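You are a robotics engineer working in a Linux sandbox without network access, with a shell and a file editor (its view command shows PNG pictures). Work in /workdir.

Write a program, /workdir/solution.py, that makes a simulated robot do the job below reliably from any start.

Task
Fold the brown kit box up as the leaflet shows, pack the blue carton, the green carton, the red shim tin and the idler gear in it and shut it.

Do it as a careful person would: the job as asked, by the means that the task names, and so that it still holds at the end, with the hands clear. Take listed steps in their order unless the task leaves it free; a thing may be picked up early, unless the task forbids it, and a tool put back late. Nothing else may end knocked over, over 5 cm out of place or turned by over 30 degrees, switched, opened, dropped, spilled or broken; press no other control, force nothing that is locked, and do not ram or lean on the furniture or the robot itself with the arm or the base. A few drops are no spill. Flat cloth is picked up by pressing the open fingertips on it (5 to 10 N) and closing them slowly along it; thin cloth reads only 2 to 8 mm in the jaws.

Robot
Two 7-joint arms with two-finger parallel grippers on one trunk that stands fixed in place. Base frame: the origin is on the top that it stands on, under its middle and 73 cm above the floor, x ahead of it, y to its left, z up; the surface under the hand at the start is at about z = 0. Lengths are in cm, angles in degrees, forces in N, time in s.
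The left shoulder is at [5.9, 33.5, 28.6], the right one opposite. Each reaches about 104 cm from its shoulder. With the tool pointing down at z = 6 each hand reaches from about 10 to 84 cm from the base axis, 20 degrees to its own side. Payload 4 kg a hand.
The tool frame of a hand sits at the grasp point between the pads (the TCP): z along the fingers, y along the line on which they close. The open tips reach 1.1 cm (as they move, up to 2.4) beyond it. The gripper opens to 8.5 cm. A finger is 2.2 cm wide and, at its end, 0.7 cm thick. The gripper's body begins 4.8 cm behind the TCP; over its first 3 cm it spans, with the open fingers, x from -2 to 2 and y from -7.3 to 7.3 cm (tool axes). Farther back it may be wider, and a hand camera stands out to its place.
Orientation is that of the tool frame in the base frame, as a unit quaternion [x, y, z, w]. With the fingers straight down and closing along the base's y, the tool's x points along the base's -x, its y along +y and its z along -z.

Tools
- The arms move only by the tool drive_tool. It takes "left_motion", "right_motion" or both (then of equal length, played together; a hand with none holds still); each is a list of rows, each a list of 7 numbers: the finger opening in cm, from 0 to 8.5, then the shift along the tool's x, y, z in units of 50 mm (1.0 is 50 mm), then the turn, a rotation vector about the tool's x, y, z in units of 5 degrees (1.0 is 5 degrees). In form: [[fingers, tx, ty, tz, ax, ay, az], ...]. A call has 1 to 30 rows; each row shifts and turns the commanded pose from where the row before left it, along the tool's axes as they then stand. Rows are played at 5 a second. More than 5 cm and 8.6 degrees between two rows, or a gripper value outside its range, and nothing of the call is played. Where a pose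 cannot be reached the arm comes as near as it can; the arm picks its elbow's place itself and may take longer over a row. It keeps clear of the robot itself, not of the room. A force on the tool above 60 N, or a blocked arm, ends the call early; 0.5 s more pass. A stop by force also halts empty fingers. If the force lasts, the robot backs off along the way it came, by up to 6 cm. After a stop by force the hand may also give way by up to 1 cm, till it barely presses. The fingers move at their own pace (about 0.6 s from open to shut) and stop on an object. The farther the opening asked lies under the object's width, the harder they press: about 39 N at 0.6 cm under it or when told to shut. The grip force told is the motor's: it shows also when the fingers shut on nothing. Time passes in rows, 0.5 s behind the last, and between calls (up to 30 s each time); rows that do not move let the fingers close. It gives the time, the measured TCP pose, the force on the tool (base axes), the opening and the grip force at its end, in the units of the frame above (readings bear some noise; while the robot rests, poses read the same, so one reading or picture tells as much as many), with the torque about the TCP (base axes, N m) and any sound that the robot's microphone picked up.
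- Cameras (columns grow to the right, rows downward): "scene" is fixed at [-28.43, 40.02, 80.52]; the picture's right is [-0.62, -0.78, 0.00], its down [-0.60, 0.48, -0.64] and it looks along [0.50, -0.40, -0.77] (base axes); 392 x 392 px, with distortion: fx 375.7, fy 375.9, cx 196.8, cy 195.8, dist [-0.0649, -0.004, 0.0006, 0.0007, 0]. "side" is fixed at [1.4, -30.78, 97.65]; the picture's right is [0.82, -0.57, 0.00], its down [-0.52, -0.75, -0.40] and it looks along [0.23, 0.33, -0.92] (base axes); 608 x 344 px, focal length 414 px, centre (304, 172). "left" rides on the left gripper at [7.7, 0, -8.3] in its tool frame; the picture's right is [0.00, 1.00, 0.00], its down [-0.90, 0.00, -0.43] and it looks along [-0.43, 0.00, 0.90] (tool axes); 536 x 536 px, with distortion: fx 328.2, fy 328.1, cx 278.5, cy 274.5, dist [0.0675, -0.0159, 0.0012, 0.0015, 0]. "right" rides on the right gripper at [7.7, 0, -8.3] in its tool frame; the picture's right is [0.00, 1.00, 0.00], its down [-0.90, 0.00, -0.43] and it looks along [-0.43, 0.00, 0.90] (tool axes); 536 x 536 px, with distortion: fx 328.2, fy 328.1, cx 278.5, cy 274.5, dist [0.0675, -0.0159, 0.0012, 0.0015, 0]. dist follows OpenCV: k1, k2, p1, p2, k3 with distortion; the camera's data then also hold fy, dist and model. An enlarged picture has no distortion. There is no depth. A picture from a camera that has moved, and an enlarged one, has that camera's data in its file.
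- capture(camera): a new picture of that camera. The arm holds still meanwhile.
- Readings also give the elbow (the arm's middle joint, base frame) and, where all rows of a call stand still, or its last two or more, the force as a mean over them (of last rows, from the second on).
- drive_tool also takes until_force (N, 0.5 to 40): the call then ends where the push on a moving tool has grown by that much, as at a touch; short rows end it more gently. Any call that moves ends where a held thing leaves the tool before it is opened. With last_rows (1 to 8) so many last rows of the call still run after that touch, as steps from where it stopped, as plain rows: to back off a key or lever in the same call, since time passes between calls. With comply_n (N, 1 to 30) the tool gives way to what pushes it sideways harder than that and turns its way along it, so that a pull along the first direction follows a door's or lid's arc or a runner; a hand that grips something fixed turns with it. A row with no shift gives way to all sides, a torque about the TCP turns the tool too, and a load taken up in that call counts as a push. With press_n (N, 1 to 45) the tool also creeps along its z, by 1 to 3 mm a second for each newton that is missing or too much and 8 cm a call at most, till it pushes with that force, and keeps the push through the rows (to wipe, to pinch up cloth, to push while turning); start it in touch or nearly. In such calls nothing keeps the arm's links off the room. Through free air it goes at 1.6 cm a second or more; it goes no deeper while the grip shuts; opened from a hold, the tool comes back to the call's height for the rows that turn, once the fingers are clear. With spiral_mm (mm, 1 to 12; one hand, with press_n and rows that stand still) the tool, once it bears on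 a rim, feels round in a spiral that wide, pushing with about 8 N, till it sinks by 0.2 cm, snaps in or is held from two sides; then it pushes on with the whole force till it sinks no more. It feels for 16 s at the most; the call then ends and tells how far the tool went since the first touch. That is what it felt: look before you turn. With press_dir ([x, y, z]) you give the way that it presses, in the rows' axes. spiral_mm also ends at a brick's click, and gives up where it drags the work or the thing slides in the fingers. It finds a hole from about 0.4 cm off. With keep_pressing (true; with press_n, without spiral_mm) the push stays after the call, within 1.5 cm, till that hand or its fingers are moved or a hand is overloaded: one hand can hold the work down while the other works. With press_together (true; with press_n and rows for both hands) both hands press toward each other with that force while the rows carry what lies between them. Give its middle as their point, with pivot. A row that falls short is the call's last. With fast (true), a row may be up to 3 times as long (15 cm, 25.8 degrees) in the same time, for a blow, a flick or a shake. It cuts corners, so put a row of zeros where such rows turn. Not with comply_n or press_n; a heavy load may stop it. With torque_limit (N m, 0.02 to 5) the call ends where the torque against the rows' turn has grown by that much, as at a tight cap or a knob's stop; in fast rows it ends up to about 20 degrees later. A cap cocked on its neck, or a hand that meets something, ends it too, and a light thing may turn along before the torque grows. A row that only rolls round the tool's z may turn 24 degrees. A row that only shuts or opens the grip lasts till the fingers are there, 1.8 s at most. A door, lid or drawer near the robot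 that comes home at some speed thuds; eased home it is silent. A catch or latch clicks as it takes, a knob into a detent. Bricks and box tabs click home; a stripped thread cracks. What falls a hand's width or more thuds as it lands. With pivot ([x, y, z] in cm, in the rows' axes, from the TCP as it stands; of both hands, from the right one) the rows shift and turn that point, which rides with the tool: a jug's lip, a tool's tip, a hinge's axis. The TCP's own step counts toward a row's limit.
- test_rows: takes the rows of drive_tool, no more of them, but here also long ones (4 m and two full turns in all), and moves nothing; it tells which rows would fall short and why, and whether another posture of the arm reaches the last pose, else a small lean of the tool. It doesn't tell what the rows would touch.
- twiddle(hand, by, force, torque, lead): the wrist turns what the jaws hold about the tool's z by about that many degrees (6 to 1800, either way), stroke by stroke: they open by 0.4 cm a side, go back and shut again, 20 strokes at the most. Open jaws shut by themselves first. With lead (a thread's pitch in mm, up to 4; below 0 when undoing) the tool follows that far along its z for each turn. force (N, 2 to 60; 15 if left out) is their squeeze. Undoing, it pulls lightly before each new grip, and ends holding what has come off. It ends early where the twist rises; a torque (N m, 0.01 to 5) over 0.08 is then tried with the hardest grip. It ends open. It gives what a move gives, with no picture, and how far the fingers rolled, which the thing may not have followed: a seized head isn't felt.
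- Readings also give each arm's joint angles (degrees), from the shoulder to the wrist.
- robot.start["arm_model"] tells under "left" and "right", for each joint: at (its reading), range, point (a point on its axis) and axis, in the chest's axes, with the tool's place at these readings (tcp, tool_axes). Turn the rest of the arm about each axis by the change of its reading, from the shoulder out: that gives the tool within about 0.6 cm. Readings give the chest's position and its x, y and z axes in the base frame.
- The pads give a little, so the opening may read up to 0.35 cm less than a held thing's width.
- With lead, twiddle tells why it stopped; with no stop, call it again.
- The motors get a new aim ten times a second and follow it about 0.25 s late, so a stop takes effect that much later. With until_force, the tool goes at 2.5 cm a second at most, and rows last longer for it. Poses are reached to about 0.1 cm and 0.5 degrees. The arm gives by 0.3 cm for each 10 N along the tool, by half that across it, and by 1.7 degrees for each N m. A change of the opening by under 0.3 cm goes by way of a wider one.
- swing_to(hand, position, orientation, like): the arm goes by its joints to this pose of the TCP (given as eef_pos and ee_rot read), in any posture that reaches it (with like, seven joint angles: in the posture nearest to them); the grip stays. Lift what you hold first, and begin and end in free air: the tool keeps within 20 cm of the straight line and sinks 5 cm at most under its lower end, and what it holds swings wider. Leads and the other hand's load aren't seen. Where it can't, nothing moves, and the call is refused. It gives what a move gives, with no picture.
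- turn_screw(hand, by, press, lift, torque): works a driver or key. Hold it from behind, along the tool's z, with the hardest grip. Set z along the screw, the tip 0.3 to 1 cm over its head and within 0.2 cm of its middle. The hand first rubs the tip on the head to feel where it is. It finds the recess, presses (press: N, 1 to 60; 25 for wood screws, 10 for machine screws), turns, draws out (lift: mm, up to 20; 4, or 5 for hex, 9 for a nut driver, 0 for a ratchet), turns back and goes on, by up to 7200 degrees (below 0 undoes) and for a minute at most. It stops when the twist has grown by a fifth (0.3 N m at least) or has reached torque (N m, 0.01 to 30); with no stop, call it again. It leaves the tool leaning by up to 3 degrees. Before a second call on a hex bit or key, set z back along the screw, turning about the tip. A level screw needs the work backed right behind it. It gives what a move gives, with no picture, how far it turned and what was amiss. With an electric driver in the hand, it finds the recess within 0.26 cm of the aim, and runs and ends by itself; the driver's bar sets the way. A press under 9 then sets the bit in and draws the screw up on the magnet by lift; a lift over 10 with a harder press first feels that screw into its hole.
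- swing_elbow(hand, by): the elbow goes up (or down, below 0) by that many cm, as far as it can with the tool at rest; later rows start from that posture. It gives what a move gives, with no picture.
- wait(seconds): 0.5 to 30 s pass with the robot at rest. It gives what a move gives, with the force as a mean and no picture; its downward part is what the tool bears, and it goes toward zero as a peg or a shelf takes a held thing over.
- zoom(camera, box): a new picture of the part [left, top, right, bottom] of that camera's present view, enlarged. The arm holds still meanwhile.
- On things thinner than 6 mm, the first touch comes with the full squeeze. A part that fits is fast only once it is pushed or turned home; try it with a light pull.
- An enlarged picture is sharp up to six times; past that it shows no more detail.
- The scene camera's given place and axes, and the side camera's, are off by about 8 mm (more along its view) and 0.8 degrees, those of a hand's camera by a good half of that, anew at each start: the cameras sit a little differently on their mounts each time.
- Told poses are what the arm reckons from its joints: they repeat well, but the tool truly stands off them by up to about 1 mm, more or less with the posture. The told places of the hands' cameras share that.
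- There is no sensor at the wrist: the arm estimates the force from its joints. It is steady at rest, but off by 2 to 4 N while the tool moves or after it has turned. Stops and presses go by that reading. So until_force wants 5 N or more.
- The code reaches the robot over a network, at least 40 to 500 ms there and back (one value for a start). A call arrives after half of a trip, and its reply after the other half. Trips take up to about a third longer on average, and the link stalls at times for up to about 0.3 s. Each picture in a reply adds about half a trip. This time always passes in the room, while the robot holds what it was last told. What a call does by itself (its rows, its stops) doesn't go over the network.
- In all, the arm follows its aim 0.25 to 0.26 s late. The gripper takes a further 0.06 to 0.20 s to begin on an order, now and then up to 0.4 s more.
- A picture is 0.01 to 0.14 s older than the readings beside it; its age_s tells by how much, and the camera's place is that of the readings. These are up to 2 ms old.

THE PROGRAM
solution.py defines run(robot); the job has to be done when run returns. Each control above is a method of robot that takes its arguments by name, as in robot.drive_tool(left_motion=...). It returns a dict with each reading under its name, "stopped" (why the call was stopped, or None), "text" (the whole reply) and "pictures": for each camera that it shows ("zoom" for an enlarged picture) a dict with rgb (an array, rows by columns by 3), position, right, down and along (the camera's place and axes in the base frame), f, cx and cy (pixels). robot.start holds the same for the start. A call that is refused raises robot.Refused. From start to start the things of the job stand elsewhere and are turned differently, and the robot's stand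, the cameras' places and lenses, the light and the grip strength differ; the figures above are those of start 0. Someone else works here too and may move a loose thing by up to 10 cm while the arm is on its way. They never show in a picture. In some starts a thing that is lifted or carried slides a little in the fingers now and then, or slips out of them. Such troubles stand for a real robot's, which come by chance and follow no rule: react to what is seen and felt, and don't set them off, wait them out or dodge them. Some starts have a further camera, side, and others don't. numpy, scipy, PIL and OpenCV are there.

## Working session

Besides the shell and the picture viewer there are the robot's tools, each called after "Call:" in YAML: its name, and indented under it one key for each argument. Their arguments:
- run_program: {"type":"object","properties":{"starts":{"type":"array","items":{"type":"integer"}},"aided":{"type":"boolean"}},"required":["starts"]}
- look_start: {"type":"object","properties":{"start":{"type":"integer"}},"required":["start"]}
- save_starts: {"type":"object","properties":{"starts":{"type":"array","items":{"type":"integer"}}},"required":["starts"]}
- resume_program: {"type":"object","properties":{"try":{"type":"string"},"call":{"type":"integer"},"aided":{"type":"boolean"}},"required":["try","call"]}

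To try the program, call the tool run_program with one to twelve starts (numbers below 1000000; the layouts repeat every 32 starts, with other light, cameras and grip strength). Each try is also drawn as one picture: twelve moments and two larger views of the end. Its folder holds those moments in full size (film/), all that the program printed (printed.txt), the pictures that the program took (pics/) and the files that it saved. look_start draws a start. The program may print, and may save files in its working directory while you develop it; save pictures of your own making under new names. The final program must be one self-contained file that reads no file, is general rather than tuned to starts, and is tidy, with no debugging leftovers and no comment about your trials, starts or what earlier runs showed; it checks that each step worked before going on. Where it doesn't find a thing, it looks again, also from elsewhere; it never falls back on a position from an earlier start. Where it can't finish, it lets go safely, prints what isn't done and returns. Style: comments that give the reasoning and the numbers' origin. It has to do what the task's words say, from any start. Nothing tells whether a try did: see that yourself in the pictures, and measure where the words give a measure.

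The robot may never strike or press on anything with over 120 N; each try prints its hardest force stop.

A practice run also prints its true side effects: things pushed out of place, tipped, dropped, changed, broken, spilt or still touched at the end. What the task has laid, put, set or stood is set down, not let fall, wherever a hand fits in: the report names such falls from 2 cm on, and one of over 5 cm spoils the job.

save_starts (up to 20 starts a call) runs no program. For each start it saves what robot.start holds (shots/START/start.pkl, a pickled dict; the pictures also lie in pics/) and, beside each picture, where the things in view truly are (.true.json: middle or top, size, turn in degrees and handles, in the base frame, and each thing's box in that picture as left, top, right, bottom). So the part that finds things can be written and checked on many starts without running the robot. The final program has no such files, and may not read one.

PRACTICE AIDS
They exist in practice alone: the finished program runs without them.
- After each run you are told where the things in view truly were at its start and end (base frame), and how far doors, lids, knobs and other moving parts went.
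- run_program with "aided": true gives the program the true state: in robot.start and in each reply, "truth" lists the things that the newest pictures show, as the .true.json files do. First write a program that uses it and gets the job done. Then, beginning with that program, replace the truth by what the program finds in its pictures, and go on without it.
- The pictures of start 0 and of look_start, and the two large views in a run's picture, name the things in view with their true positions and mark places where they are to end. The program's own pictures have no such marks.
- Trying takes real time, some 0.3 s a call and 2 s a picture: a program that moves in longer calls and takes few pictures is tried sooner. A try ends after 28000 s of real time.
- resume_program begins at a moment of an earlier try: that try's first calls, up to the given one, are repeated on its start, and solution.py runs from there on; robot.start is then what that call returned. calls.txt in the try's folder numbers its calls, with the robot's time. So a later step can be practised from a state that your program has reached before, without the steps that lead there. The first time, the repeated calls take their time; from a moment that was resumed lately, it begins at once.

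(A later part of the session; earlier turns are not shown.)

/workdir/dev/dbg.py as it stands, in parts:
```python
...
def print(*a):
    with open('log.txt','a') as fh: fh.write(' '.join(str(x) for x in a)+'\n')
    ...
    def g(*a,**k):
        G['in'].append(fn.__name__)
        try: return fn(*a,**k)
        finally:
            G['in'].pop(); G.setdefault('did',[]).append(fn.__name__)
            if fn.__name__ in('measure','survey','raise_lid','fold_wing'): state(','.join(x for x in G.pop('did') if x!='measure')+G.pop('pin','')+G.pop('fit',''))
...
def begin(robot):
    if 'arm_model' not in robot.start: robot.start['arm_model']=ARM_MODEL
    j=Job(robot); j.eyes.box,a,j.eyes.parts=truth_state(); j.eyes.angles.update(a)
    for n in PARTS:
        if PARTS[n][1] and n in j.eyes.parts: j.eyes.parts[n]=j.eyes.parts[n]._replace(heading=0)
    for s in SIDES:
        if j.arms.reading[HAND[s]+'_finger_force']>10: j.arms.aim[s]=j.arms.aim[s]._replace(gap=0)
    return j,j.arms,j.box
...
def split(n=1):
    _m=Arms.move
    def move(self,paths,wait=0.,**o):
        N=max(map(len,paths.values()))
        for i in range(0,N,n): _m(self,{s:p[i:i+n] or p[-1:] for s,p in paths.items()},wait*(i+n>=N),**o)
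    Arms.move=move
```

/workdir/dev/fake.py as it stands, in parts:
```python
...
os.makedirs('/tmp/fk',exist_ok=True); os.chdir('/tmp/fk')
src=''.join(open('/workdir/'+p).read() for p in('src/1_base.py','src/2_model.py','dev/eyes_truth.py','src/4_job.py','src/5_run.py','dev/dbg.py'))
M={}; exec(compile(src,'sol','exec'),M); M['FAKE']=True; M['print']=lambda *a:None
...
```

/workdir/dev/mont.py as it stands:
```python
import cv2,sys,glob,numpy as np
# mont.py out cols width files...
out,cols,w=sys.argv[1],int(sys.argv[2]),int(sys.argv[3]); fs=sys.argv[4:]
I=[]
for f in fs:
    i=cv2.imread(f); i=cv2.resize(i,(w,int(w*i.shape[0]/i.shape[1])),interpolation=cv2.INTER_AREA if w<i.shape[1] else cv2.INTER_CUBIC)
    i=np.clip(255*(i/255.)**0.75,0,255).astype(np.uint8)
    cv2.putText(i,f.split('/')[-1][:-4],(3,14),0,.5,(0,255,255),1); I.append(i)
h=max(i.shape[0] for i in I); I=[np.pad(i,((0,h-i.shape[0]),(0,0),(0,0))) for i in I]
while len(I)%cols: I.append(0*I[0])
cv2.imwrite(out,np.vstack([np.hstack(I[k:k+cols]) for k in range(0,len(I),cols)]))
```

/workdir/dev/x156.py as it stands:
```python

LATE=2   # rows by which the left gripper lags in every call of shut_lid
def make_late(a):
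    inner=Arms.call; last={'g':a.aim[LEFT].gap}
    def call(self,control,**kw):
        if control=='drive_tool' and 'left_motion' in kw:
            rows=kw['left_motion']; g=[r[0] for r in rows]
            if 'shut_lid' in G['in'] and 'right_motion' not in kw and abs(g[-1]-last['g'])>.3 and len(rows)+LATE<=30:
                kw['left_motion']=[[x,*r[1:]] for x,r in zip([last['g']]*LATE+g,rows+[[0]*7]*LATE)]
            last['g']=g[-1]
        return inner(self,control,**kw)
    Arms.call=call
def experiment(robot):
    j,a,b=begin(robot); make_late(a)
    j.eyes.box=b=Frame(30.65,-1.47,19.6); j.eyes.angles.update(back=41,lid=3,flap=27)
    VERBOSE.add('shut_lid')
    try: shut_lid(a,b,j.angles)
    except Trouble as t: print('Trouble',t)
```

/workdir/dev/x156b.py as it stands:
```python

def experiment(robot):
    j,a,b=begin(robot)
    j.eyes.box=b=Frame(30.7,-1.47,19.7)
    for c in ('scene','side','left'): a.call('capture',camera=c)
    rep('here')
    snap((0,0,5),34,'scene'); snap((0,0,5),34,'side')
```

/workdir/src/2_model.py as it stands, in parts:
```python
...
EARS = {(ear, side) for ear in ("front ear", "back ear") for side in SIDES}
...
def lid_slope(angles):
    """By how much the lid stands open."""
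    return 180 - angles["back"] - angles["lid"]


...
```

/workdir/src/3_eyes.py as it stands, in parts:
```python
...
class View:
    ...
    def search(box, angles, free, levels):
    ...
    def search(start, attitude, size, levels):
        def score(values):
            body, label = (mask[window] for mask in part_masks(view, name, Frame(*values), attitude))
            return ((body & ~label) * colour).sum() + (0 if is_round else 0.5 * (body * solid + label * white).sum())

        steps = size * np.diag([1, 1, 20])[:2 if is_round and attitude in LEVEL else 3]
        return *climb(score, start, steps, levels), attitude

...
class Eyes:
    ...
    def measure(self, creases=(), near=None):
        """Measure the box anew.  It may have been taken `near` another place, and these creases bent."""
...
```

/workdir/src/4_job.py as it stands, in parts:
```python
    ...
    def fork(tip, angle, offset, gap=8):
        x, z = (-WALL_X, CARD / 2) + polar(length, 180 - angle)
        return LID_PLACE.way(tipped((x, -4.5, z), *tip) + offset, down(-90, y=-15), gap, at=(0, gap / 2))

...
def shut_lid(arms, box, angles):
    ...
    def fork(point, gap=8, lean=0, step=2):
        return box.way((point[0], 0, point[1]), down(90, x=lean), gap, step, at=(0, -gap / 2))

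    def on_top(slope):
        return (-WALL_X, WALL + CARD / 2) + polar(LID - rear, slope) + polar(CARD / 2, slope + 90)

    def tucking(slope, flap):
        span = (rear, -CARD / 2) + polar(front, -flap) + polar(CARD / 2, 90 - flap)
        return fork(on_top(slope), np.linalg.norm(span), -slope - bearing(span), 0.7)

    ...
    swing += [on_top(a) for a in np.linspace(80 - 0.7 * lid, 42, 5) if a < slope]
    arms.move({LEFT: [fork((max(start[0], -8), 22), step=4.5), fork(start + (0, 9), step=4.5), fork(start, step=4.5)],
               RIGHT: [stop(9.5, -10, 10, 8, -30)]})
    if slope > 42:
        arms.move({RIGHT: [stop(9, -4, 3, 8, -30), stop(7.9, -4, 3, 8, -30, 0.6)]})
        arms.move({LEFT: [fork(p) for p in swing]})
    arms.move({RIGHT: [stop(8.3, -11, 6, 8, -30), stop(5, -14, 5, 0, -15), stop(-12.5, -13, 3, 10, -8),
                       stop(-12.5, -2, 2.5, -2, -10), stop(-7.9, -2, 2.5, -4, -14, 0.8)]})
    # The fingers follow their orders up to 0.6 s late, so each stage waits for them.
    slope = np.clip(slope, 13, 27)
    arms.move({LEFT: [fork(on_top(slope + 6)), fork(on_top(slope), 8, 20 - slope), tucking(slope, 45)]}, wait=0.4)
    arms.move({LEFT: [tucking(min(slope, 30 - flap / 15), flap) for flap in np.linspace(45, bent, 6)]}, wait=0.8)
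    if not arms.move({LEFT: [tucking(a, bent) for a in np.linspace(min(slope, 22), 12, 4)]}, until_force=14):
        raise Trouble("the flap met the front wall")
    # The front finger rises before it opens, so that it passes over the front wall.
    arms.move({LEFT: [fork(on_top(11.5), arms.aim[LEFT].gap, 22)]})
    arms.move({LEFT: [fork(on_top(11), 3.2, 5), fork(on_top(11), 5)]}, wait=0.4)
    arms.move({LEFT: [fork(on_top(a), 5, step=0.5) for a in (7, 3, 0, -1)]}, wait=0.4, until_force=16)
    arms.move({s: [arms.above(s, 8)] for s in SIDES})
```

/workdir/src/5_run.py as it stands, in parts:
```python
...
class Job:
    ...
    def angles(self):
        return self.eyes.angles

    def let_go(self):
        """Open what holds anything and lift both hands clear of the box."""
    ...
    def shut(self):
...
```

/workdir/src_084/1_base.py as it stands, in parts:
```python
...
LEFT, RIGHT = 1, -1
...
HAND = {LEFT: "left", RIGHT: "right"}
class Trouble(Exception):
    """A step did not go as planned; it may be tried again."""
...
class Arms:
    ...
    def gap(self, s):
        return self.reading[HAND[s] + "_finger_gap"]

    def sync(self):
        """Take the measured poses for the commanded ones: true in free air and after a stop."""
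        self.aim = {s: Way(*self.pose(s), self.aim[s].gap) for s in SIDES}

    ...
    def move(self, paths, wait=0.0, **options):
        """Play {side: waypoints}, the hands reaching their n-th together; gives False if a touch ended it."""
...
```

```bash
cd /workdir && sed -n 250,491p src/5_run.py
```

```text
            # A carton by two corners; any part so far off that its middle just stays between the pads.
            holds += [(100, hold) for hold in any_way if not is_round]
            holds += [(cost + 50, hold.place(x, 0)) for cost, hold in holds for x in (-1, 1)]

        def failures(hold):
            return sum(hold.distance(bad) < 1.5 and abs(sin(hold.heading - bad.heading)) < 0.4
                       for bad in self.bad_holds)

        return [(cost + 300 * failures(hold), hold) for cost, hold in holds]

    def crowding(self, name, hold, lean):
        """By how much, in the box, the fingers' backs would overlap the walls and their tips the other parts."""
        half, slant = narrow_opening(name, self.eyes.parts[name], hold) / 2, WALL * sin(lean) / cos(lean)
        backs = [self.box.relative(hold.place(x + shift, s * (half + 1.7)))  # so thick at the walls' height
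                 for x in (-HALF_WIDTH, HALF_WIDTH) for shift in (0, slant) for s in SIDES]
        overlaps = [max(abs(x) - DOUBLE_X + CARD, abs(y) - WALL_Y) for x, y, _ in backs]
        overlaps += [3.5 - hold.place(0, s * (half + PAD)).distance(part) for part in self.others(name) for s in SIDES]
        return max(0, *overlaps)

    def suits(self, s, place, lean):
        """Whether a hand at this place keeps its wrist away from both shoulders and from the trunk."""
        chain, other = self.arms.chain[s], self.arms.chain[-s]
        wrist = chain.wrist(grasping(place, lean, 0))
        return (25.5 < np.linalg.norm(wrist - chain.shoulder) < 69 and wrist[0] > -12
                and np.linalg.norm((wrist - other.shoulder)[:2]) > 17 and np.linalg.norm(wrist[:2]) > 11)

    def grasps(self, name, targets):
        """Ways to take a part to one of `targets` without brushing anything, the most upright first.

        Near an arm's base only a leaning hand, or the other arm, can reach.  The hand leans
        about its closing line only, so that both pads stay level on the low part.
        """
        packing = any(is_inside(self.box, target) for target in targets)
        holds = self.holds(name, exact=packing)
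        obstacles = np.concatenate([self.obstacles(name)] + [self.arms.chain[s].base for s in SIDES])
        options = []
        for s, lean in itertools.product(SIDES, (0, -12, 12, -24, 24, 32)):
            # In the box the hand may lean far only away from the nearer wall.
            usable = [target for target in targets if self.suits(s, target, lean)
                      and (not packing or -24 <= lean * np.sign(self.box.relative(target).x) <= 12)]
            for cost, source in holds:
                if not usable or not self.suits(s, source, lean):
                    continue
                if is_inside(self.box, source):
                    cost += 200 * self.crowding(name, source, lean)
                elif min(hand_room(grasping(source, lean, z), obstacles) for z in (0, 4, 8, 12)) <= 0.3:
                    continue
                wrist = self.arms.chain[s].wrist(grasping(source, lean, 0))
                cost += abs(lean) + 0.1 * abs(source.heading - bearing(wrist - self.arms.chain[s].shoulder) / 2)
                if s * source.y < 0:
                    cost += 20 + 2 * max(0, 14 - wrist[0])
                options.append((cost + source.distance(usable[0]) / 2, s, source, lean, usable[0]))
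        return [option[1:] for option in sorted(options)]

    def route(self, name, source, lean, target):
        """(place, height) for carrying a part, no higher than need be in case it should slip."""
        obstacles, route = self.obstacles(name), []
        for chain in self.arms.chain.values():
            if np.linalg.norm(chain.from_base(source)) < 9.5:
                # So near an arm's base it could catch on it while rising: draw it away first.
                free = Frame(*(source[:2] + polar(3, bearing(chain.from_base(source)))), source.heading)
                route, source = [(source, 0.5), (free, 0.5)], free
        places = [source, target] if is_inside(self.box, source) else [source, midway(source), target]
        for start, end in zip(places, places[1:]):
            def is_clear(height):
                high = obstacles[obstacles[:, 2] > height - 1.4]
                return not len(high) or all(hand_room(grasping(start.toward(end, share), lean, height), high) > 3
                                            for share in np.linspace(0, 1, 12))

            height = next(filter(is_clear, np.arange(3.5, CRUISE, 1.5)), CRUISE)
            route += [(start, height), (end, height)]
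        return route

    def plan(self, name, targets):
        """The hand, the lean and the route of the best grasp that the arm can really follow."""
        for s, source, lean, target in self.grasps(name, targets)[:30]:
            route = self.route(name, source, lean, target)
            descent = [(source, height) for height in (CRUISE, 10, 5, 2.5, 0)]
            pushes = [(target.place(*polar(4.5, a)), 1) for a in range(0, 360, 90) if self.eyes.may_be_tipped(name)]
            path = [(midway(source), CRUISE), *descent, *route, (target, 0), *pushes, (target, CRUISE)]
            if self.arms.can_reach(s, [grasping(place, lean, height) for place, height in path]):
                return s, lean, route
        raise NoGrasp(f"the {name} is out of reach")

    def transfer(self, name, targets):
        """Pick a part up and set it down at the first of the places that suits."""
        self.arms.park({s: resting(s) for s in SIDES})
        s, lean, route = self.plan(name, targets)
        try:
            Transfer(self.arms, self.eyes, name, s, lean).run(route)
        except BadHold:
            self.bad_holds.append(route[0][0])
            raise
        if not is_inside(self.box, self.eyes.parts[name]) and any(is_inside(self.box, route[i][0]) for i in (0, -1)):
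            self.look_into_box()  # it was taken out, or did not fit in: the others may not be where they were

    def look_into_box(self):
        self.arms.park({LEFT: self.box.way((0, 0, CRUISE), down(), OPEN), RIGHT: resting(RIGHT)})
        self.eyes.look_inside(LEFT, {name: part for name, part in self.eyes.parts.items() if is_inside(self.box, part)})

    def set_aside(self, name, area):
        part = self.eyes.parts[name]
        margin = 4 * self.eyes.may_be_tipped(name)  # pushed over, it must not pass the table's edge
        free = [Frame(x - margin, s * y, 0) for x in (22, 26, 30) for y in range(22, 41, 3) for s in SIDES]
        free = [f for f in free if clearance(area, f) > 4.5 and all(f.distance(p) > 9.5 for p in self.others(name))]
        self.transfer(name, sorted(free, key=Frame(30, part.y, 0).distance))

    def clear_table(self, flat=False):
        """Set aside the parts that lie where the blank or the folding fingers will pass."""
        area = work_area(self.box, flat)
        for name, (size, is_round) in PARTS.items():
            radius = size[0] / 2 if is_round else np.hypot(*size[:2]) / 2
            self.achieve(f"set the {name} aside", lambda: self.set_aside(name, area),
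                         lambda: clearance(area, self.eyes.parts[name]) > radius, tries=6)

    def free_spots(self, parts):
        """The spots, in the box's frame, on which none of these parts lies."""
        return [spot for spot in self.SPOTS if all(self.box.place(*spot).distance(part) > 2.5 for part in parts)]

    def is_packed(self, name):
        """Whether a part lies in the box, clear of the flap, of the wings and of the spots still to be filled."""
        part = self.eyes.parts[name]
        corners = self.box.relative(part).world(part_shape(name)[0])
        rim = along_edges(corners[corners[:, 2] > 0], 4)[:, :2]
        needed = (2.6, 3.4)  # half of the largest part, and of it with the fingers
        blocks = any((abs(rim - spot) < needed).all(1).any() for spot in self.free_spots(self.eyes.parts.values()))
        return (is_inside(self.box, part) and rim[:, 0].max() < TUCK_X and abs(rim[:, 1]).max() < TUCK_Y
                and not blocks and not self.eyes.may_be_tipped(name))

    def unpacked(self):
        """What is still to be packed: first what lies amiss in the box, then what is near an arm's base."""
        def turn_of(name):
            part = self.eyes.parts[name]
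            return not is_inside(self.box, part), min(np.linalg.norm(self.arms.chain[s].from_base(part)) for s in SIDES)

        return sorted((name for name in PARTS if not self.is_packed(name)), key=turn_of)

    def pack_next(self):
        """Put one part in, or do what has to come before that."""
        name = self.unpacked()[0]
        if self.box.distance(PACK_PLACE) > 4:  # it has been pushed away
            return carry(self.arms, self.box, PACK_PLACE)
        with suppress(NoGrasp):
            if not self.eyes.may_be_tipped(name):
                return self.transfer(name, [self.box.place(*spot) for spot in self.free_spots(self.others(name))])
        with suppress(NoGrasp):
            return self.set_aside(name, work_area(self.box, flat=False))
        # Then the open lid hangs over it, so turn that to the other side.
        return carry(self.arms, self.box, PACK_PLACE.place(0, 0, 35 * np.sign(self.eyes.parts[name].y)))

    def pack(self):
        self.move_box(PACK_PLACE)
        self.achieve("pack the parts", self.pack_next, lambda: not self.unpacked(), tries=24)
        self.move_box(SHUT_PLACE)
        # A last look at all four before the lid hides them: they may have slid.
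        self.look_into_box()
        self.eyes.measure()
        self.achieve("pack the parts", self.pack_next, lambda: not self.unpacked(), tries=10)

    # ---- box

    def place_blank(self):
        self.clear_table(flat=True)
        self.achieve("slide the blank into place", lambda: drag(self.arms, self.box, strokes(self.box)[0]),
                     lambda: self.is_at(FLAT_PLACE), tries=16)

    def fold_front(self):
        def act():
            wall = self.angles["front"]
            steps.append(roll_front if wall < 25 else catch_front if wall < 75 else lock_front)
            steps[-1](self.arms, self.box)

        def is_locked():
            """Both tabs have clicked and were pressed home, which rolling alone does not do."""
            return self.arms.clicks >= 2 and self.angles["front"] > 75 and steps[-1] is not roll_front

        steps, self.arms.clicks = [], 0
        self.achieve("fold and lock the front wall", act, is_locked, FRONT, tries=6)

    def move_box(self, goal):
        self.achieve("move the box", lambda: carry(self.arms, self.box, goal), lambda: self.is_at(goal, 1.2, 5))

    def fold_lid(self):
        arms = self.arms

        def act():
            raise_lid(arms, self.box, self.angles)
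            box = self.eyes.box = LID_PLACE
            for s in SIDES:
                if ("wing", s) not in self.creased:
                    fold_wing(arms, box, s)
                    self.creased.add(("wing", s))
                if s == LEFT:
                    hand_over(arms, box)
            fold_flap(arms, box)
            self.creased.add("flap")
            return SHUT_PLACE

        # Wings and flap hardly show in the outline; the finger gaps have told that they were bent.
        self.achieve("fold the lid's wings and flap", act, lambda: len(self.creased) == 3, LID_PARTS)

    def fold(self):
        arms = self.arms
        self.eyes.survey()
        self.place_blank()
        for s in SIDES:
            self.clear_table()
            self.achieve("raise a side", lambda: raise_side(arms, self.box, s),
                         lambda: self.angles["side", s] > 65, [("side", s)])
        for s in SIDES:
            self.achieve("fold a front ear", lambda: fold_ear(arms, self.box, s, 1),
                         lambda: self.angles["front ear", s] > 60, [("front ear", s), ("side", s)])
        self.fold_front()
        self.move_box(LID_PLACE)
        for s in SIDES:
            self.achieve("fold a back ear", lambda: fold_ear(arms, self.box, s, -1),
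                         lambda: self.angles["back ear", s] > 70, [("back ear", s)])
        self.fold_lid()

    def shut(self):
        def act():
            if lid_slope(self.angles) > 70:  # else the lid is in the way of the carrying hand
                self.move_box(SHUT_PLACE)
            shut_lid(self.arms, self.box, self.angles)

        self.achieve("shut the lid", act, lambda: lid_slope(self.angles) < 5, ["lid", "back"], tries=5)


def run(robot):
    job = Job(robot)
    to_do = [("folding the box", job.fold), ("packing the parts", job.pack), ("shutting the lid", job.shut)]
    try:
        while to_do:
            to_do[0][1]()
            to_do.pop(0)
        print("The box is folded, packed and shut.")
    except (GiveUp, Trouble) as reason:
        job.let_go()
        print(f"Stopped: {reason}. Not done: {', '.join(what for what, _ in to_do)}.")
        for name in PARTS:
            if name not in job.eyes.parts or not job.is_packed(name):
                print(f"The {name} is not packed.")
```

```bash
cd /workdir && sed -n 255,280p runs/086_start156/calls.txt | cut -c1-420
```

```text
255 483.6 s drive_tool
256 483.6 s capture
257 486.1 s drive_tool
258 486.2 s capture
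259 486.2 s capture
260 487.8 s drive_tool
261 491.4 s drive_tool
262 493.0 s drive_tool
263 496.9 s drive_tool
264 501.1 s drive_tool
265 503.7 s drive_tool
266 506.3 s drive_tool
267 508.2 s drive_tool
268 509.2 s drive_tool
269 510.9 s drive_tool
270 513.3 s drive_tool
271 514.5 s drive_tool
272 515.2 s drive_tool
273 517.6 s drive_tool
274 519.4 s swing_to
275 519.5 s capture
276 519.6 s capture
277 521.5 s drive_tool
278 525.0 s drive_tool
279 526.6 s drive_tool
280 528.9 s drive_tool
```

```bash
cd /workdir && ./mk dev/x156b.py && echo ok
```

```text
ok
```

Call:
resume_program:
  try: "086_start156"
  call: 265
  aided: true

```text
start 156: the program ran to its end; ended at 504 s after 7 calls; force stops 0; side effects: kit box lid is still touched; kit box flap is still touched; kit box back is still touched; picture: runs/091_start156/film.png
truly, at the start (base frame, cm): brown kit box middle [24.5, -0.6, 0.2], turned 56.0 degrees; blue carton middle [0.7, -17.4, 1.0], turned 55.0 degrees; brown kit box inside top [24.4, -0.5, 0.3], turned 56.0 degrees; green carton middle [13.1, -22.6, 0.9], turned -67.0 degrees; red shim tin middle [20.4, 21.4, 0.9], turned -125.0 degrees; idler gear middle [24.0, 30.1, 0.9], turned 26.0 degrees; brown kit box inner wall middle [36.2, -8.4, 0.2], turned to 0.0 degrees (shut 90.0, open 0.0); brown kit box wall top middle [34.1, -7.0, 0.2], turned to -0.0 degrees (shut 90.0, open 0.0); brown kit box front wall middle [32.1, -5.6, 0.2], turned to -0.0 degrees (shut 90.0, open 0.0); brown kit box left front ear middle [26.0, -15.1, 0.2], turned to -0.0 degrees (shut 90.0, open 0.0); brown kit box right front ear middle [38.5, 3.7, 0.2], turned to -0.0 degrees (shut 90.0, open 0.0); brown kit box right side middle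 [30.8, 8.8, 0.2], turned to 0.0 degrees (shut 90.0, open 0.0); brown kit box right back ear middle [23.3, 13.8, 0.2], turned to 0.0 degrees (shut 90.0, open 0.0); brown kit box left side middle [18.2, -10.0, 0.2], turned to 0.0 degrees (shut 90.0, open 0.0); brown kit box right lid wing middle [15.3, 17.9, 0.2], turned to 0.0 degrees (shut 90.0, open 0.0)
truly, at the end (base frame, cm): brown kit box middle [30.8, -1.5, 0.1], turned 110.0 degrees; idler gear middle [34.6, -4.1, 1.2], turned 55.0 degrees; brown kit box lid flap middle [36.1, 0.4, 10.6], turned to 15.8 degrees (shut 90.0, open 0.0); brown kit box back wall middle [24.1, -3.9, 2.3], turned to 83.2 degrees (shut 90.0, open 0.0); brown kit box left back ear middle [26.9, -10.1, 2.3], turned to 89.0 degrees (shut 90.0, open 0.0); brown kit box lid middle [29.2, -2.1, 7.4], turned to 69.5 degrees (shut 90.0, open 0.0); brown kit box wall top middle [37.0, 0.8, 4.5], turned to 84.3 degrees (shut 90.0, open 0.0); brown kit box left lid wing middle [33.0, -9.8, 6.1], turned to 95.2 degrees (shut 90.0, open 0.0); brown kit box inner wall middle [36.7, 0.6, 2.4], turned to 94.7 degrees (shut 90.0, open 0.0); brown kit box front wall middle [37.3, 0.9, 2.3], turned to 89.3 degrees (shut 90.0, open 0.0); brown kit box left side middle [33.9, -10.1, 2.3], turned to 89.1 degrees (shut 90.0, open 0.0); brown kit box right front ear middle [34.8, 6.9, 2.3], turned to 89.5 degrees (shut 90.0, open 0.0); brown kit box right lid wing middle [27.2, 6.4, 6.1], turned to 93.5 degrees (shut 90.0, open 0.0); brown kit box right side middle [27.7, 7.2, 2.3], turned to 89.1 degrees (shut 90.0, open 0.0); leaflet middle [-19.7, 2.8, 13.3], turned 89.0 degrees
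truly, parts that move: brown kit box inner wall turns from 90 (shut) to 0 (open) degrees: 0 at the start, 0 to 94.7 on the way, 94.7 at the end; brown kit box wall top turns from 90 (shut) to 0 (open) degrees: -0 at the start, -0 to 84.3 on the way, 84.3 at the end; brown kit box front wall turns from 90 (shut) to 0 (open) degrees: -0 at the start, -0 to 89.4 on the way, 89.3 at the end; brown kit box left front ear turns from 90 (shut) to 0 (open) degrees: -0 at the start, -0 to -0 on the way, -0 at the end; brown kit box right front ear turns from 90 (shut) to 0 (open) degrees: -0 at the start, -0 to 89.5 on the way, 89.5 at the end; brown kit box right side turns from 90 (shut) to 0 (open) degrees: 0 at the start, 0 to 89.1 on the way, 89.1 at the end; brown kit box right back ear turns from 90 (shut) to 0 (open) degrees: 0 at the start, 0 to 90 on the way, 89 at the end; brown kit box left side turns from 90 (shut) to 0 (open) degrees: 0 at the start, 0 to 89.1 on the way, 89.1 at the end
```

```bash
cd /workdir && cat runs/091_start156/log.txt; ls runs/091_start156/pics | tail; cat runs/088_start156/log.txt; cat runs/090_start156/log.txt; cat v vw | head -40
```

```text
#3 t0 here l[5.36,0.01,10.06]F[12,7,10]g4.13 r[-8.58,-2.1,2.44]F[-13,-3,-1]g0.0 [30.8,-1.5,20] front=89 top=84 inner=95 back=83 lid=70 flap=16 be+=89 s-=89 be-=89 w-=95
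#7 t0 end [30.8,-1.5,20] 
wall 25
311_left.json
311_left.png
312_scene.json
312_scene.png
313_zoom.json
313_zoom.png
314_side.json
314_side.png
315_zoom.json
315_zoom.png
#1 t491   . l[-17.6,-0.1,8.5]F[-1,0,0]g8.04 r[9.5,-10,10]F[-2,2,-2]g0.0 [30.8,-1.5,20] front=89 top=84 inner=95 back=40 flap=45 s+=89 be+=88 w+=94 s-=89 be-=87 w-=96
#2 t493   . r[8.1,-4,3]F[-1,3,-2]g0.0 [30.7,-1.6,19] 
#3 t497   . l[4.8,-0.1,10.5]F[-2,-0,1]g8.04 [30.6,-1.6,19] lid=47 flap=41 be-=90
#4 t501   . r[-7.8,-2,2.5]F[-6,1,-1]g0.0 [31.1,-1.4,19] back=91 lid=45 be+=90
#5 t503   . l[4.4,-0.1,9.5]F[1,1,1]g3.72 [31.2,-1.4,19] lid=62 flap=52
#6 t506   . l[4.2,-0.1,8.2]F[5,3,1]g2.4 [31.1,-1.4,20] back=85 lid=74 flap=97
#7 t508   . l[4.7,-0.1,6.1]F[5,2,2]g2.4 [31.1,-1.5,20] lid=83 flap=99
#8 t508   . l[4.7,-0.1,6.3]F[4,3,1]g2.4 [31.1,-1.5,20] flap=91
#9 t511   . l[5.9,-0.1,6.3]F[-2,0,2]g4.99 [31.4,-1.3,20] 
#10 t513   . l[6.2,-0.1,4]F[-0,-0,3]g4.99 [31.4,-1.3,20] back=87 lid=94 flap=86
#11 t514   . l[6.2,-0,12]F[0,0,0]g4.99 r[-7.8,-2,10.5]F[-4,3,-2]g0.0 [31.4,-1.3,20] 
#11 t514 end [31.4,-1.3,20] 
wall 44
#1 t491   . l[-17.6,-0,8.7]F[-2,-0,0]g8.04 r[9.5,-10,10]F[-2,2,-3]g0.0 [30.8,-1.5,20] front=89 top=84 inner=95 back=40 flap=45 s+=89 be+=88 w+=94 s-=89 be-=87 w-=96
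#2 t493   . r[8.1,-4,3]F[-0,3,-2]g0.0 [30.6,-1.6,19] 
#3 t497   . l[4.9,-0,10.5]F[-2,-1,1]g8.04 [30.6,-1.6,19] lid=47 be-=90
#4 t501   . r[-7.8,-2,2.5]F[-6,1,-2]g0.0 [31.1,-1.4,19] back=91 lid=45 be+=90
#5 t504   . l[4.1,-0.1,10.1]F[-3,3,12]g5.83 [31.2,-1.4,19] lid=52 flap=61
   STOP 6 stopped in row 4 (left hand): the held thing left the tool
#6 t505   . l[4.4,-0,9]F[2,2,2]g3.6 [31.1,-1.5,19] lid=62 flap=71
   STOP 7 stopped in row 3 (left hand): the held thing left the tool
#7 t507   . l[4.5,-0.1,8.7]F[2,1,2]g2.69 [31,-1.5,19] back=88 lid=68 flap=74
#8 t508   . l[4.1,0,8.1]F[4,2,2]g2.35 [31,-1.5,19] back=85 lid=73 flap=96
#9 t510   . l[4.5,0.1,6.1]F[6,3,0]g2.35 [30.9,-1.5,20] lid=83 flap=102
#10 t511   . l[4.6,0,6.2]F[5,3,1]g2.45 [30.9,-1.5,20] flap=92
#11 t514   . l[5.8,0,6.3]F[-1,1,0]g5.04 [31.4,-1.3,20] 
#12 t516   . l[6,0,4.1]F[1,2,1]g5.04 [31.4,-1.3,20] back=87 lid=94 flap=86
#13 t517   . l[5.9,0,12.1]F[2,1,0]g5.04 r[-8,-1.9,10.5]F[-4,2,-2]g0.0 [31.4,-1.3,20] 
#13 t517 end [31.4,-1.3,20] 
wall 40
#!/bin/bash
cd /workdir; d=$(ls -d runs/* | tail -1); rm -f v/a.png; tail -1 $d/calls.txt; python3 dev/mont.py v/a.png ${1:-3} ${2:-450} $d/pics/*zoom.pngcat: v: Is a directory
```

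```bash
cd /workdir && python3 dev/mont.py v/a91.png 3 450 runs/091_start156/pics/311_left.png runs/091_start156/pics/313_zoom.png runs/091_start156/pics/315_zoom.png
```

```text
(no output)
```

View /workdir/v/a91.png

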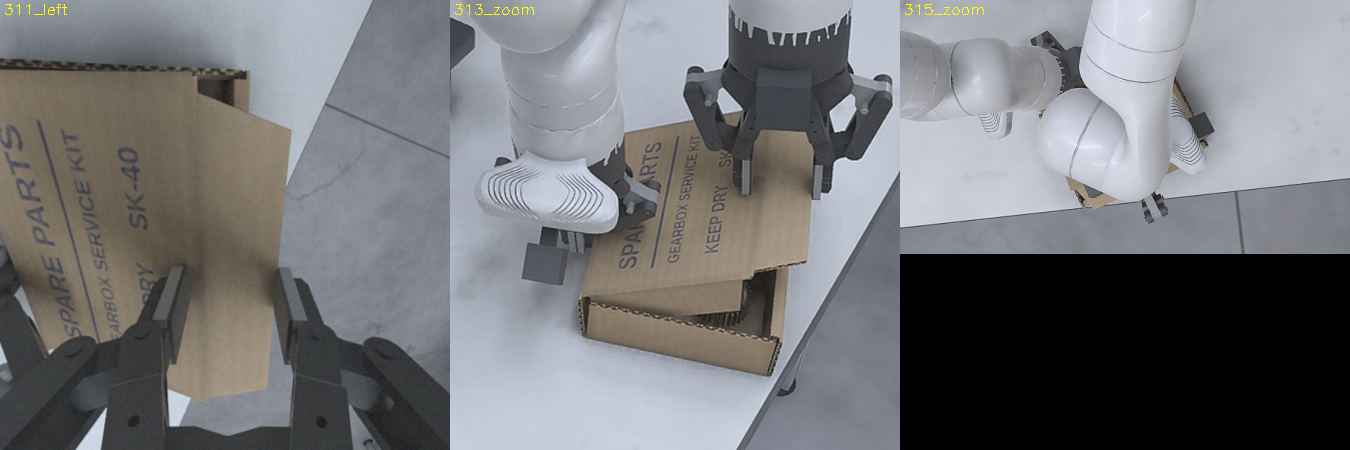

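```bash
cd /workdir && python3 - <<'E'
import glob,re,numpy as np
out=[]
for f in sorted(glob.glob('runs/0[5-9]*/v.txt')):
    L=[l for l in open(f) if ' shut_lid ' in l]
    for l in L:
        m=re.search(r'l\[([^\]]*)\]F\[([^\]]*)\]g([\d.]+)',l)
        if m and 2.0<float(m[3])<2.9 and float(m[1].split(',')[2])>7.3:
            F=np.array(eval('['+m[2]+']')); out.append((round(np.linalg.norm(F),1),float(m[3]),f.split('/')[1],m[2])); break
print(len(out)); print(sorted(out)[::6]); print(sorted(out)[-8:])
E
grep -n "ft_force" src/*.py; sed -n 150,235p src/5_run.py
```

```text
39
[(np.float64(3.0), 2.69, '090_start156', '2,1,2'), (np.float64(5.4), 2.35, '075_start103', '5,-0,2'), (np.float64(6.2), 2.37, '075_start113', '5,3,2'), (np.float64(6.8), 2.35, '070_start50', '6,1,3'), (np.float64(7.7), 2.39, '075_start96', '7,1,3'), (np.float64(8.5), 2.35, '075_start100', '6,1,6'), (np.float64(9.3), 2.4, '082_start38', '7,-1,6')]
[(np.float64(8.7), 2.44, '070_start53', '7,1,5'), (np.float64(8.8), 2.37, '075_start104', '8,2,3'), (np.float64(8.9), 2.43, '071_start61', '8,-0,4'), (np.float64(9.0), 2.37, '070_start51', '8,1,4'), (np.float64(9.2), 2.37, '082_start40', '8,2,4'), (np.float64(9.3), 2.4, '082_start38', '7,-1,6'), (np.float64(9.5), 2.35, '075_start110', '7,4,5'), (np.float64(11.2), 2.4, '071_start59', '10,4,3')]
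        self.move(self.at(before, 6, 0), wait=0.6)
        self.feel_down(before, 1.2)
        self.move(self.at(beyond, 4.3, step=0.5))

    def run(self, route):
        source, target = route[0][0], route[-1][0]
        self.move(self.at(midway(source), CRUISE), self.at(source, CRUISE))
        here = source
        try:
            hold = self.approach(source)
            fallen = self.eyes.may_be_tipped(self.name)
            tipped = fallen and self.is_tipped(hold)
            hanging = self.grasp(hold, self.floor(target) > 0, tipped)
            route = [(place, height + hanging) for place, height in route]
            if self.take_along(route) > 0.8 and self.floor(target):
                self.take_along(route[::-1])  # it sits so far off in the fingers that it meets a wall or a neighbour
            else:
                here = target
            self.release()
            if fallen and not tipped:
                self.eyes.attitudes[self.name] = LEVEL
            seen = self.look_at(here)
            if tipped:
                self.lay_flat(seen)
                self.look_at(here)
        finally:
            if self.is_holding():
                self.feel_down(here)
                self.release()
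            # Back the way it came, which also unwinds the wrist.
            self.move(self.arms.above(self.s, CRUISE - self.height(here)), self.at(midway(here), CRUISE),
                      self.at(midway(here)._replace(heading=0), CRUISE))


class Job:
    # Two rows of two, with room for the fingers between the parts and beside the walls.
    SPOTS = [(x, y) for x in (-3.2, 2.5) for y in (-3.7, 3.7)]

    def __init__(self, robot):
        self.arms = Arms(robot)
        self.eyes = Eyes(self.arms)
        self.creased, self.bad_holds = set(), []

    @property
    def box(self):
        return self.eyes.box

    @property
    def angles(self):
        return self.eyes.angles

    def let_go(self):
        """Open what holds anything and lift both hands clear of the box."""
        arms = self.arms
        for s in SIDES:
            try:
                if arms.gap(s) > CARD / 2:
                    arms.grip(s, min(arms.gap(s) + 2, OPEN))
                arms.move({s: [arms.above(s, np.clip(25 - arms.aim[s].p[2], 0, 12))]})
            except Trouble as trouble:
                print(f"The {HAND[s]} hand could not rise: {trouble}")

    def achieve(self, what, act, done, creases=(), tries=4):
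        """Do a step and look, until it is seen to be done.  A step that moves the box gives its new place."""
        for _ in range(tries):
            if done():
                return
            near = None
            try:
                near = act()
            except Trouble as trouble:
                print(f"Trouble while trying to {what}: {trouble}")
                self.let_go()
            self.eyes.measure(creases, near)
        if not done():
            raise GiveUp(f"could not {what}")

    def is_at(self, place, distance=0.8, angle=3):
        return self.box.distance(place) < distance and abs(wrap(self.box.heading - place.heading)) < angle

    # ---- parts

    def others(self, name):
        return [part for other, part in self.eyes.parts.items() if other != name]

    def obstacles(self, name):
```

```bash
cd /workdir && python3 - <<'E'
p='src/4_job.py'; s=open(p).read()
old=s[s.index("    # The fingers follow their orders up to 0.6 s late, so each stage waits for them.\n"):s.index('        raise Trouble("the flap met the front wall")')]
new='''    # The front finger must pass over the flap's cut end, which would stick to its pad.  So the
    # fingers close nearly in the lid's plane, and slowly: they follow their orders up to 0.6 s late.
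    slope = np.clip(slope, 13, 22)
    arms.move({LEFT: [fork(on_top(slope + 10)), fork(on_top(slope), 8, 7 - slope),
                      fork(on_top(slope), 3.9, 7 - slope, 0.2)]}, wait=0.6)
    arms.move({LEFT: [tucking(slope, flap) for flap in np.linspace(30, bent, 7)]}, wait=0.8)
    if arms.force(LEFT) > 15:  # a bent flap pushes back with 5 to 11 N
        raise Trouble("the flap would not bend")
    if not arms.move({LEFT: [tucking(a, bent) for a in np.linspace(slope, 12, 4)]}, until_force=14):
'''
open(p,'w').write(s.replace(old,new))
p='src/1_base.py'; s=open(p).read()
s=s.replace('''        return self.reading[HAND[s] + "_finger_gap"]
''','''        return self.reading[HAND[s] + "_finger_gap"]

    def force(self, s):
        return np.linalg.norm(self.reading[HAND[s] + "_ft_force"])
''')
open(p,'w').write(s)
E
diff -r src src_084; sed -i 's/^LATE=2/LATE=3/' dev/x156.py; ./mk dev/x156.py
```

```text
diff -r src/1_base.py src_084/1_base.py
217,219d216
<     def force(self, s):
<         return np.linalg.norm(self.reading[HAND[s] + "_ft_force"])
< 
diff -r src/4_job.py src_084/4_job.py
363,371c363,367
<     # The front finger must pass over the flap's cut end, which would stick to its pad.  So the
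<     # fingers close nearly in the lid's plane, and slowly: they follow their orders up to 0.6 s late.
<     slope = np.clip(slope, 13, 22)
<     arms.move({LEFT: [fork(on_top(slope + 10)), fork(on_top(slope), 8, 7 - slope),
<                       fork(on_top(slope), 3.9, 7 - slope, 0.2)]}, wait=0.6)
<     arms.move({LEFT: [tucking(slope, flap) for flap in np.linspace(30, bent, 7)]}, wait=0.8)
<     if arms.force(LEFT) > 15:  # a bent flap pushes back with 5 to 11 N
<         raise Trouble("the flap would not bend")
<     if not arms.move({LEFT: [tucking(a, bent) for a in np.linspace(slope, 12, 4)]}, until_force=14):
---
>     # The fingers follow their orders up to 0.6 s late, so each stage waits for them.
>     slope = np.clip(slope, 13, 27)
>     arms.move({LEFT: [fork(on_top(slope + 6)), fork(on_top(slope), 8, 20 - slope), tucking(slope, 45)]}, wait=0.4)
>     arms.move({LEFT: [tucking(min(slope, 30 - flap / 15), flap) for flap in np.linspace(45, bent, 6)]}, wait=0.8)
>     if not arms.move({LEFT: [tucking(a, bent) for a in np.linspace(min(slope, 22), 12, 4)]}, until_force=14):
```

Call:
resume_program:
  try: "086_start156"
  call: 260
  aided: true

```text
start 156: the program ran to its end; ended at 519 s after 11 calls; force stops 0; side effects: none; picture: runs/092_start156/film.png
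truly, at the start (base frame, cm): brown kit box middle [24.5, -0.6, 0.2], turned 56.0 degrees; blue carton middle [0.7, -17.4, 1.0], turned 55.0 degrees; brown kit box inside top [24.4, -0.5, 0.3], turned 56.0 degrees; green carton middle [13.1, -22.6, 0.9], turned -67.0 degrees; red shim tin middle [20.4, 21.4, 0.9], turned -125.0 degrees; idler gear middle [24.0, 30.1, 0.9], turned 26.0 degrees; brown kit box inner wall middle [36.2, -8.4, 0.2], turned to 0.0 degrees (shut 90.0, open 0.0); brown kit box wall top middle [34.1, -7.0, 0.2], turned to -0.0 degrees (shut 90.0, open 0.0); brown kit box front wall middle [32.1, -5.6, 0.2], turned to -0.0 degrees (shut 90.0, open 0.0); brown kit box left front ear middle [26.0, -15.1, 0.2], turned to -0.0 degrees (shut 90.0, open 0.0); brown kit box right front ear middle [38.5, 3.7, 0.2], turned to -0.0 degrees (shut 90.0, open 0.0); brown kit box right side middle [30.8, 8.8, 0.2], turned to 0.0 degrees (shut 90.0, open 0.0); brown kit box right back ear middle [23.3, 13.8, 0.2], turned to 0.0 degrees (shut 90.0, open 0.0); brown kit box left side middle [18.2, -10.0, 0.2], turned to 0.0 degrees (shut 90.0, open 0.0); brown kit box right lid wing middle [15.3, 17.9, 0.2], turned to 0.0 degrees (shut 90.0, open 0.0)
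truly, at the end (base frame, cm): brown kit box middle [31.4, -1.2, 0.2], turned 110.0 degrees; blue carton middle [27.0, 1.2, 1.3], turned -71.0 degrees; brown kit box inside top [31.3, -1.3, 0.3], turned 110.0 degrees; green carton middle [29.5, -5.7, 1.2], turned -71.0 degrees; red shim tin middle [32.5, 3.2, 1.2], turned -85.0 degrees; idler gear middle [35.2, -3.8, 1.2], turned 55.0 degrees; brown kit box wall top middle [37.6, 1.0, 4.5], turned to 84.3 degrees (shut 90.0, open 0.0); brown kit box back wall middle [24.8, -3.6, 2.3], turned to 87.1 degrees (shut 90.0, open 0.0); brown kit box left back ear middle [27.5, -9.8, 2.3], turned to 89.3 degrees (shut 90.0, open 0.0); brown kit box lid flap middle [36.9, 0.7, 2.7], turned to 86.4 degrees (shut 90.0, open 0.0); brown kit box lid middle [30.8, -1.4, 4.4], turned to 93.0 degrees (shut 90.0, open 0.0); brown kit box inner wall middle [37.3, 0.9, 2.4], turned to 94.7 degrees (shut 90.0, open 0.0); brown kit box front wall middle [38.0, 1.1, 2.3], turned to 89.3 degrees (shut 90.0, open 0.0); brown kit box right back ear middle [22.9, 2.9, 2.3], turned to 89.3 degrees (shut 90.0, open 0.0); brown kit box left lid wing middle [33.9, -9.4, 2.8], turned to 94.9 degrees (shut 90.0, open 0.0); brown kit box left side middle [34.5, -9.9, 2.3], turned to 89.1 degrees (shut 90.0, open 0.0)
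truly, parts that move: brown kit box inner wall turns from 90 (shut) to 0 (open) degrees: 0 at the start, 0 to 94.7 on the way, 94.7 at the end; brown kit box wall top turns from 90 (shut) to 0 (open) degrees: -0 at the start, -0 to 84.3 on the way, 84.3 at the end; brown kit box front wall turns from 90 (shut) to 0 (open) degrees: -0 at the start, -0 to 89.4 on the way, 89.3 at the end; brown kit box left front ear turns from 90 (shut) to 0 (open) degrees: -0 at the start, -0 to -0 on the way, -0 at the end; brown kit box right front ear turns from 90 (shut) to 0 (open) degrees: -0 at the start, -0 to -0 on the way, -0 at the end; brown kit box right side turns from 90 (shut) to 0 (open) degrees: 0 at the start, 0 to 89.1 on the way, 89.1 at the end; brown kit box right back ear turns from 90 (shut) to 0 (open) degrees: 0 at the start, 0 to 90 on the way, 89.3 at the end; brown kit box left side turns from 90 (shut) to 0 (open) degrees: 0 at the start, 0 to 89.1 on the way, 89.1 at the end
```

```bash
cd /workdir && cat $(ls -d runs/* | tail -1)/log.txt
```

```text
#1 t491   . l[-17.6,-0.1,8.7]F[-2,-0,0]g8.04 r[9.6,-10,10]F[-2,2,-2]g0.0 [30.8,-1.5,20] front=89 top=84 inner=95 back=40 flap=45 s+=89 be+=88 w+=94 s-=89 be-=87 w-=96
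#2 t493   . r[8.1,-4,3]F[-0,3,-2]g0.0 [30.6,-1.6,19] 
#3 t497   . l[4.9,-0,10.6]F[-2,-0,1]g8.09 [30.6,-1.5,19] lid=47 flap=47 be-=90
#4 t501   . r[-7.8,-2,2.5]F[-4,1,-2]g0.0 [31.1,-1.3,19] back=91 lid=44 be+=90
#5 t506   . l[4.8,-0.1,9]F[-2,-1,-1]g3.96 [31.1,-1.3,19] lid=66
#6 t510   . l[4.2,-0.1,8.2]F[5,2,0]g2.35 [31.1,-1.3,19] back=86 lid=72 flap=98
#7 t512   . l[4.7,-0.1,6.2]F[6,3,3]g2.35 [31.1,-1.4,19] lid=82 flap=101
#8 t513   . l[4.8,-0.1,6.4]F[4,3,3]g2.35 [31.1,-1.4,19] flap=91
#9 t516   . l[6,-0.1,6.3]F[-1,1,0]g4.99 [31.4,-1.2,20] lid=84
#10 t518   . l[6.2,-0.1,4.2]F[2,0,3]g4.99 [31.4,-1.2,20] back=87 lid=93 flap=86
#11 t519   . l[6.2,-0,12.1]F[-0,0,0]g4.99 r[-7.9,-1.9,10.5]F[-3,3,-4]g0.0 [31.4,-1.2,20] 
#11 t519 end [31.4,-1.2,20] 
wall 42
```

```bash
cd /workdir && cat > dev/x156c.py <<'E'

def experiment(robot):
    j,a,b=begin(robot)
    VERBOSE.add('shut_lid')
    if a.aim[LEFT].p[2]<15: j.let_go()
    j.eyes.angles.update({'back':41,'lid':3,'flap':27,('wing',1):95,('wing',-1):95,('side',1):89,('side',-1):89,**{e:89 for e in EARS}})
    j.eyes.measure(['lid','back'])
    print(j.angles['back'],j.angles['lid'])
    j.shut()
    print('SHUT',lid_slope(j.angles))
E
./mk dev/x156c.py
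```

```text
(no output)
```

Call:
resume_program:
  try: "086_start156"
  call: 277
  aided: true

```text
start 156: the program ran to its end; ended at 612 s after 46 calls; force stops 0; side effects: none; picture: runs/093_start156/film.png
truly, at the start (base frame, cm): brown kit box middle [24.5, -0.6, 0.2], turned 56.0 degrees; blue carton middle [0.7, -17.4, 1.0], turned 55.0 degrees; brown kit box inside top [24.4, -0.5, 0.3], turned 56.0 degrees; green carton middle [13.1, -22.6, 0.9], turned -67.0 degrees; red shim tin middle [20.4, 21.4, 0.9], turned -125.0 degrees; idler gear middle [24.0, 30.1, 0.9], turned 26.0 degrees; brown kit box inner wall middle [36.2, -8.4, 0.2], turned to 0.0 degrees (shut 90.0, open 0.0); brown kit box wall top middle [34.1, -7.0, 0.2], turned to -0.0 degrees (shut 90.0, open 0.0); brown kit box front wall middle [32.1, -5.6, 0.2], turned to -0.0 degrees (shut 90.0, open 0.0); brown kit box left front ear middle [26.0, -15.1, 0.2], turned to -0.0 degrees (shut 90.0, open 0.0); brown kit box right front ear middle [38.5, 3.7, 0.2], turned to -0.0 degrees (shut 90.0, open 0.0); brown kit box right side middle [30.8, 8.8, 0.2], turned to 0.0 degrees (shut 90.0, open 0.0); brown kit box right back ear middle [23.3, 13.8, 0.2], turned to 0.0 degrees (shut 90.0, open 0.0); brown kit box left side middle [18.2, -10.0, 0.2], turned to 0.0 degrees (shut 90.0, open 0.0); brown kit box right lid wing middle [15.3, 17.9, 0.2], turned to 0.0 degrees (shut 90.0, open 0.0)
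truly, at the end (base frame, cm): brown kit box middle [31.8, -0.5, 0.2], turned 107.0 degrees; blue carton middle [27.5, 2.0, 1.3], turned -73.0 degrees; brown kit box inside top [31.6, -0.5, 0.3], turned 107.0 degrees; green carton middle [29.6, -5.1, 1.2], turned -74.0 degrees; red shim tin middle [33.0, 3.9, 1.2], turned -87.0 degrees; idler gear middle [35.5, -3.2, 1.2], turned 53.0 degrees; brown kit box lid flap middle [26.4, -2.2, 17.4], turned to 16.3 degrees (shut 90.0, open 0.0); brown kit box left lid wing middle [28.2, -10.7, 9.6], turned to 91.2 degrees (shut 90.0, open 0.0); brown kit box right lid wing middle [23.1, 5.9, 9.6], turned to 90.1 degrees (shut 90.0, open 0.0); brown kit box lid middle [24.1, -2.9, 9.7], turned to 52.7 degrees (shut 90.0, open 0.0); brown kit box left side middle [34.5, -9.2, 2.3], turned to 90.4 degrees (shut 90.0, open 0.0); brown kit box wall top middle [38.1, 1.5, 4.5], turned to 84.1 degrees (shut 90.0, open 0.0); brown kit box right side middle [29.1, 8.2, 2.3], turned to 90.4 degrees (shut 90.0, open 0.0); brown kit box left front ear middle [40.0, -4.7, 2.3], turned to 89.6 degrees (shut 90.0, open 0.0); brown kit box left back ear middle [27.4, -8.9, 2.3], turned to 87.4 degrees (shut 90.0, open 0.0); brown kit box inner wall middle [37.7, 1.4, 2.4], turned to 94.9 degrees (shut 90.0, open 0.0)
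truly, parts that move: brown kit box inner wall turns from 90 (shut) to 0 (open) degrees: 0 at the start, 0 to 94.9 on the way, 94.9 at the end; brown kit box wall top turns from 90 (shut) to 0 (open) degrees: -0 at the start, -0 to 84.3 on the way, 84.1 at the end; brown kit box front wall turns from 90 (shut) to 0 (open) degrees: -0 at the start, -0 to 90.6 on the way, 89.3 at the end; brown kit box left front ear turns from 90 (shut) to 0 (open) degrees: -0 at the start, -0 to 89.6 on the way, 89.6 at the end; brown kit box right front ear turns from 90 (shut) to 0 (open) degrees: -0 at the start, -0 to 90.1 on the way, 89.6 at the end; brown kit box right side turns from 90 (shut) to 0 (open) degrees: 0 at the start, 0 to 90.4 on the way, 90.4 at the end; brown kit box right back ear turns from 90 (shut) to 0 (open) degrees: 0 at the start, 0 to 90 on the way, 88.2 at the end; brown kit box left side turns from 90 (shut) to 0 (open) degrees: 0 at the start, 0 to 90.4 on the way, 90.4 at the end
```

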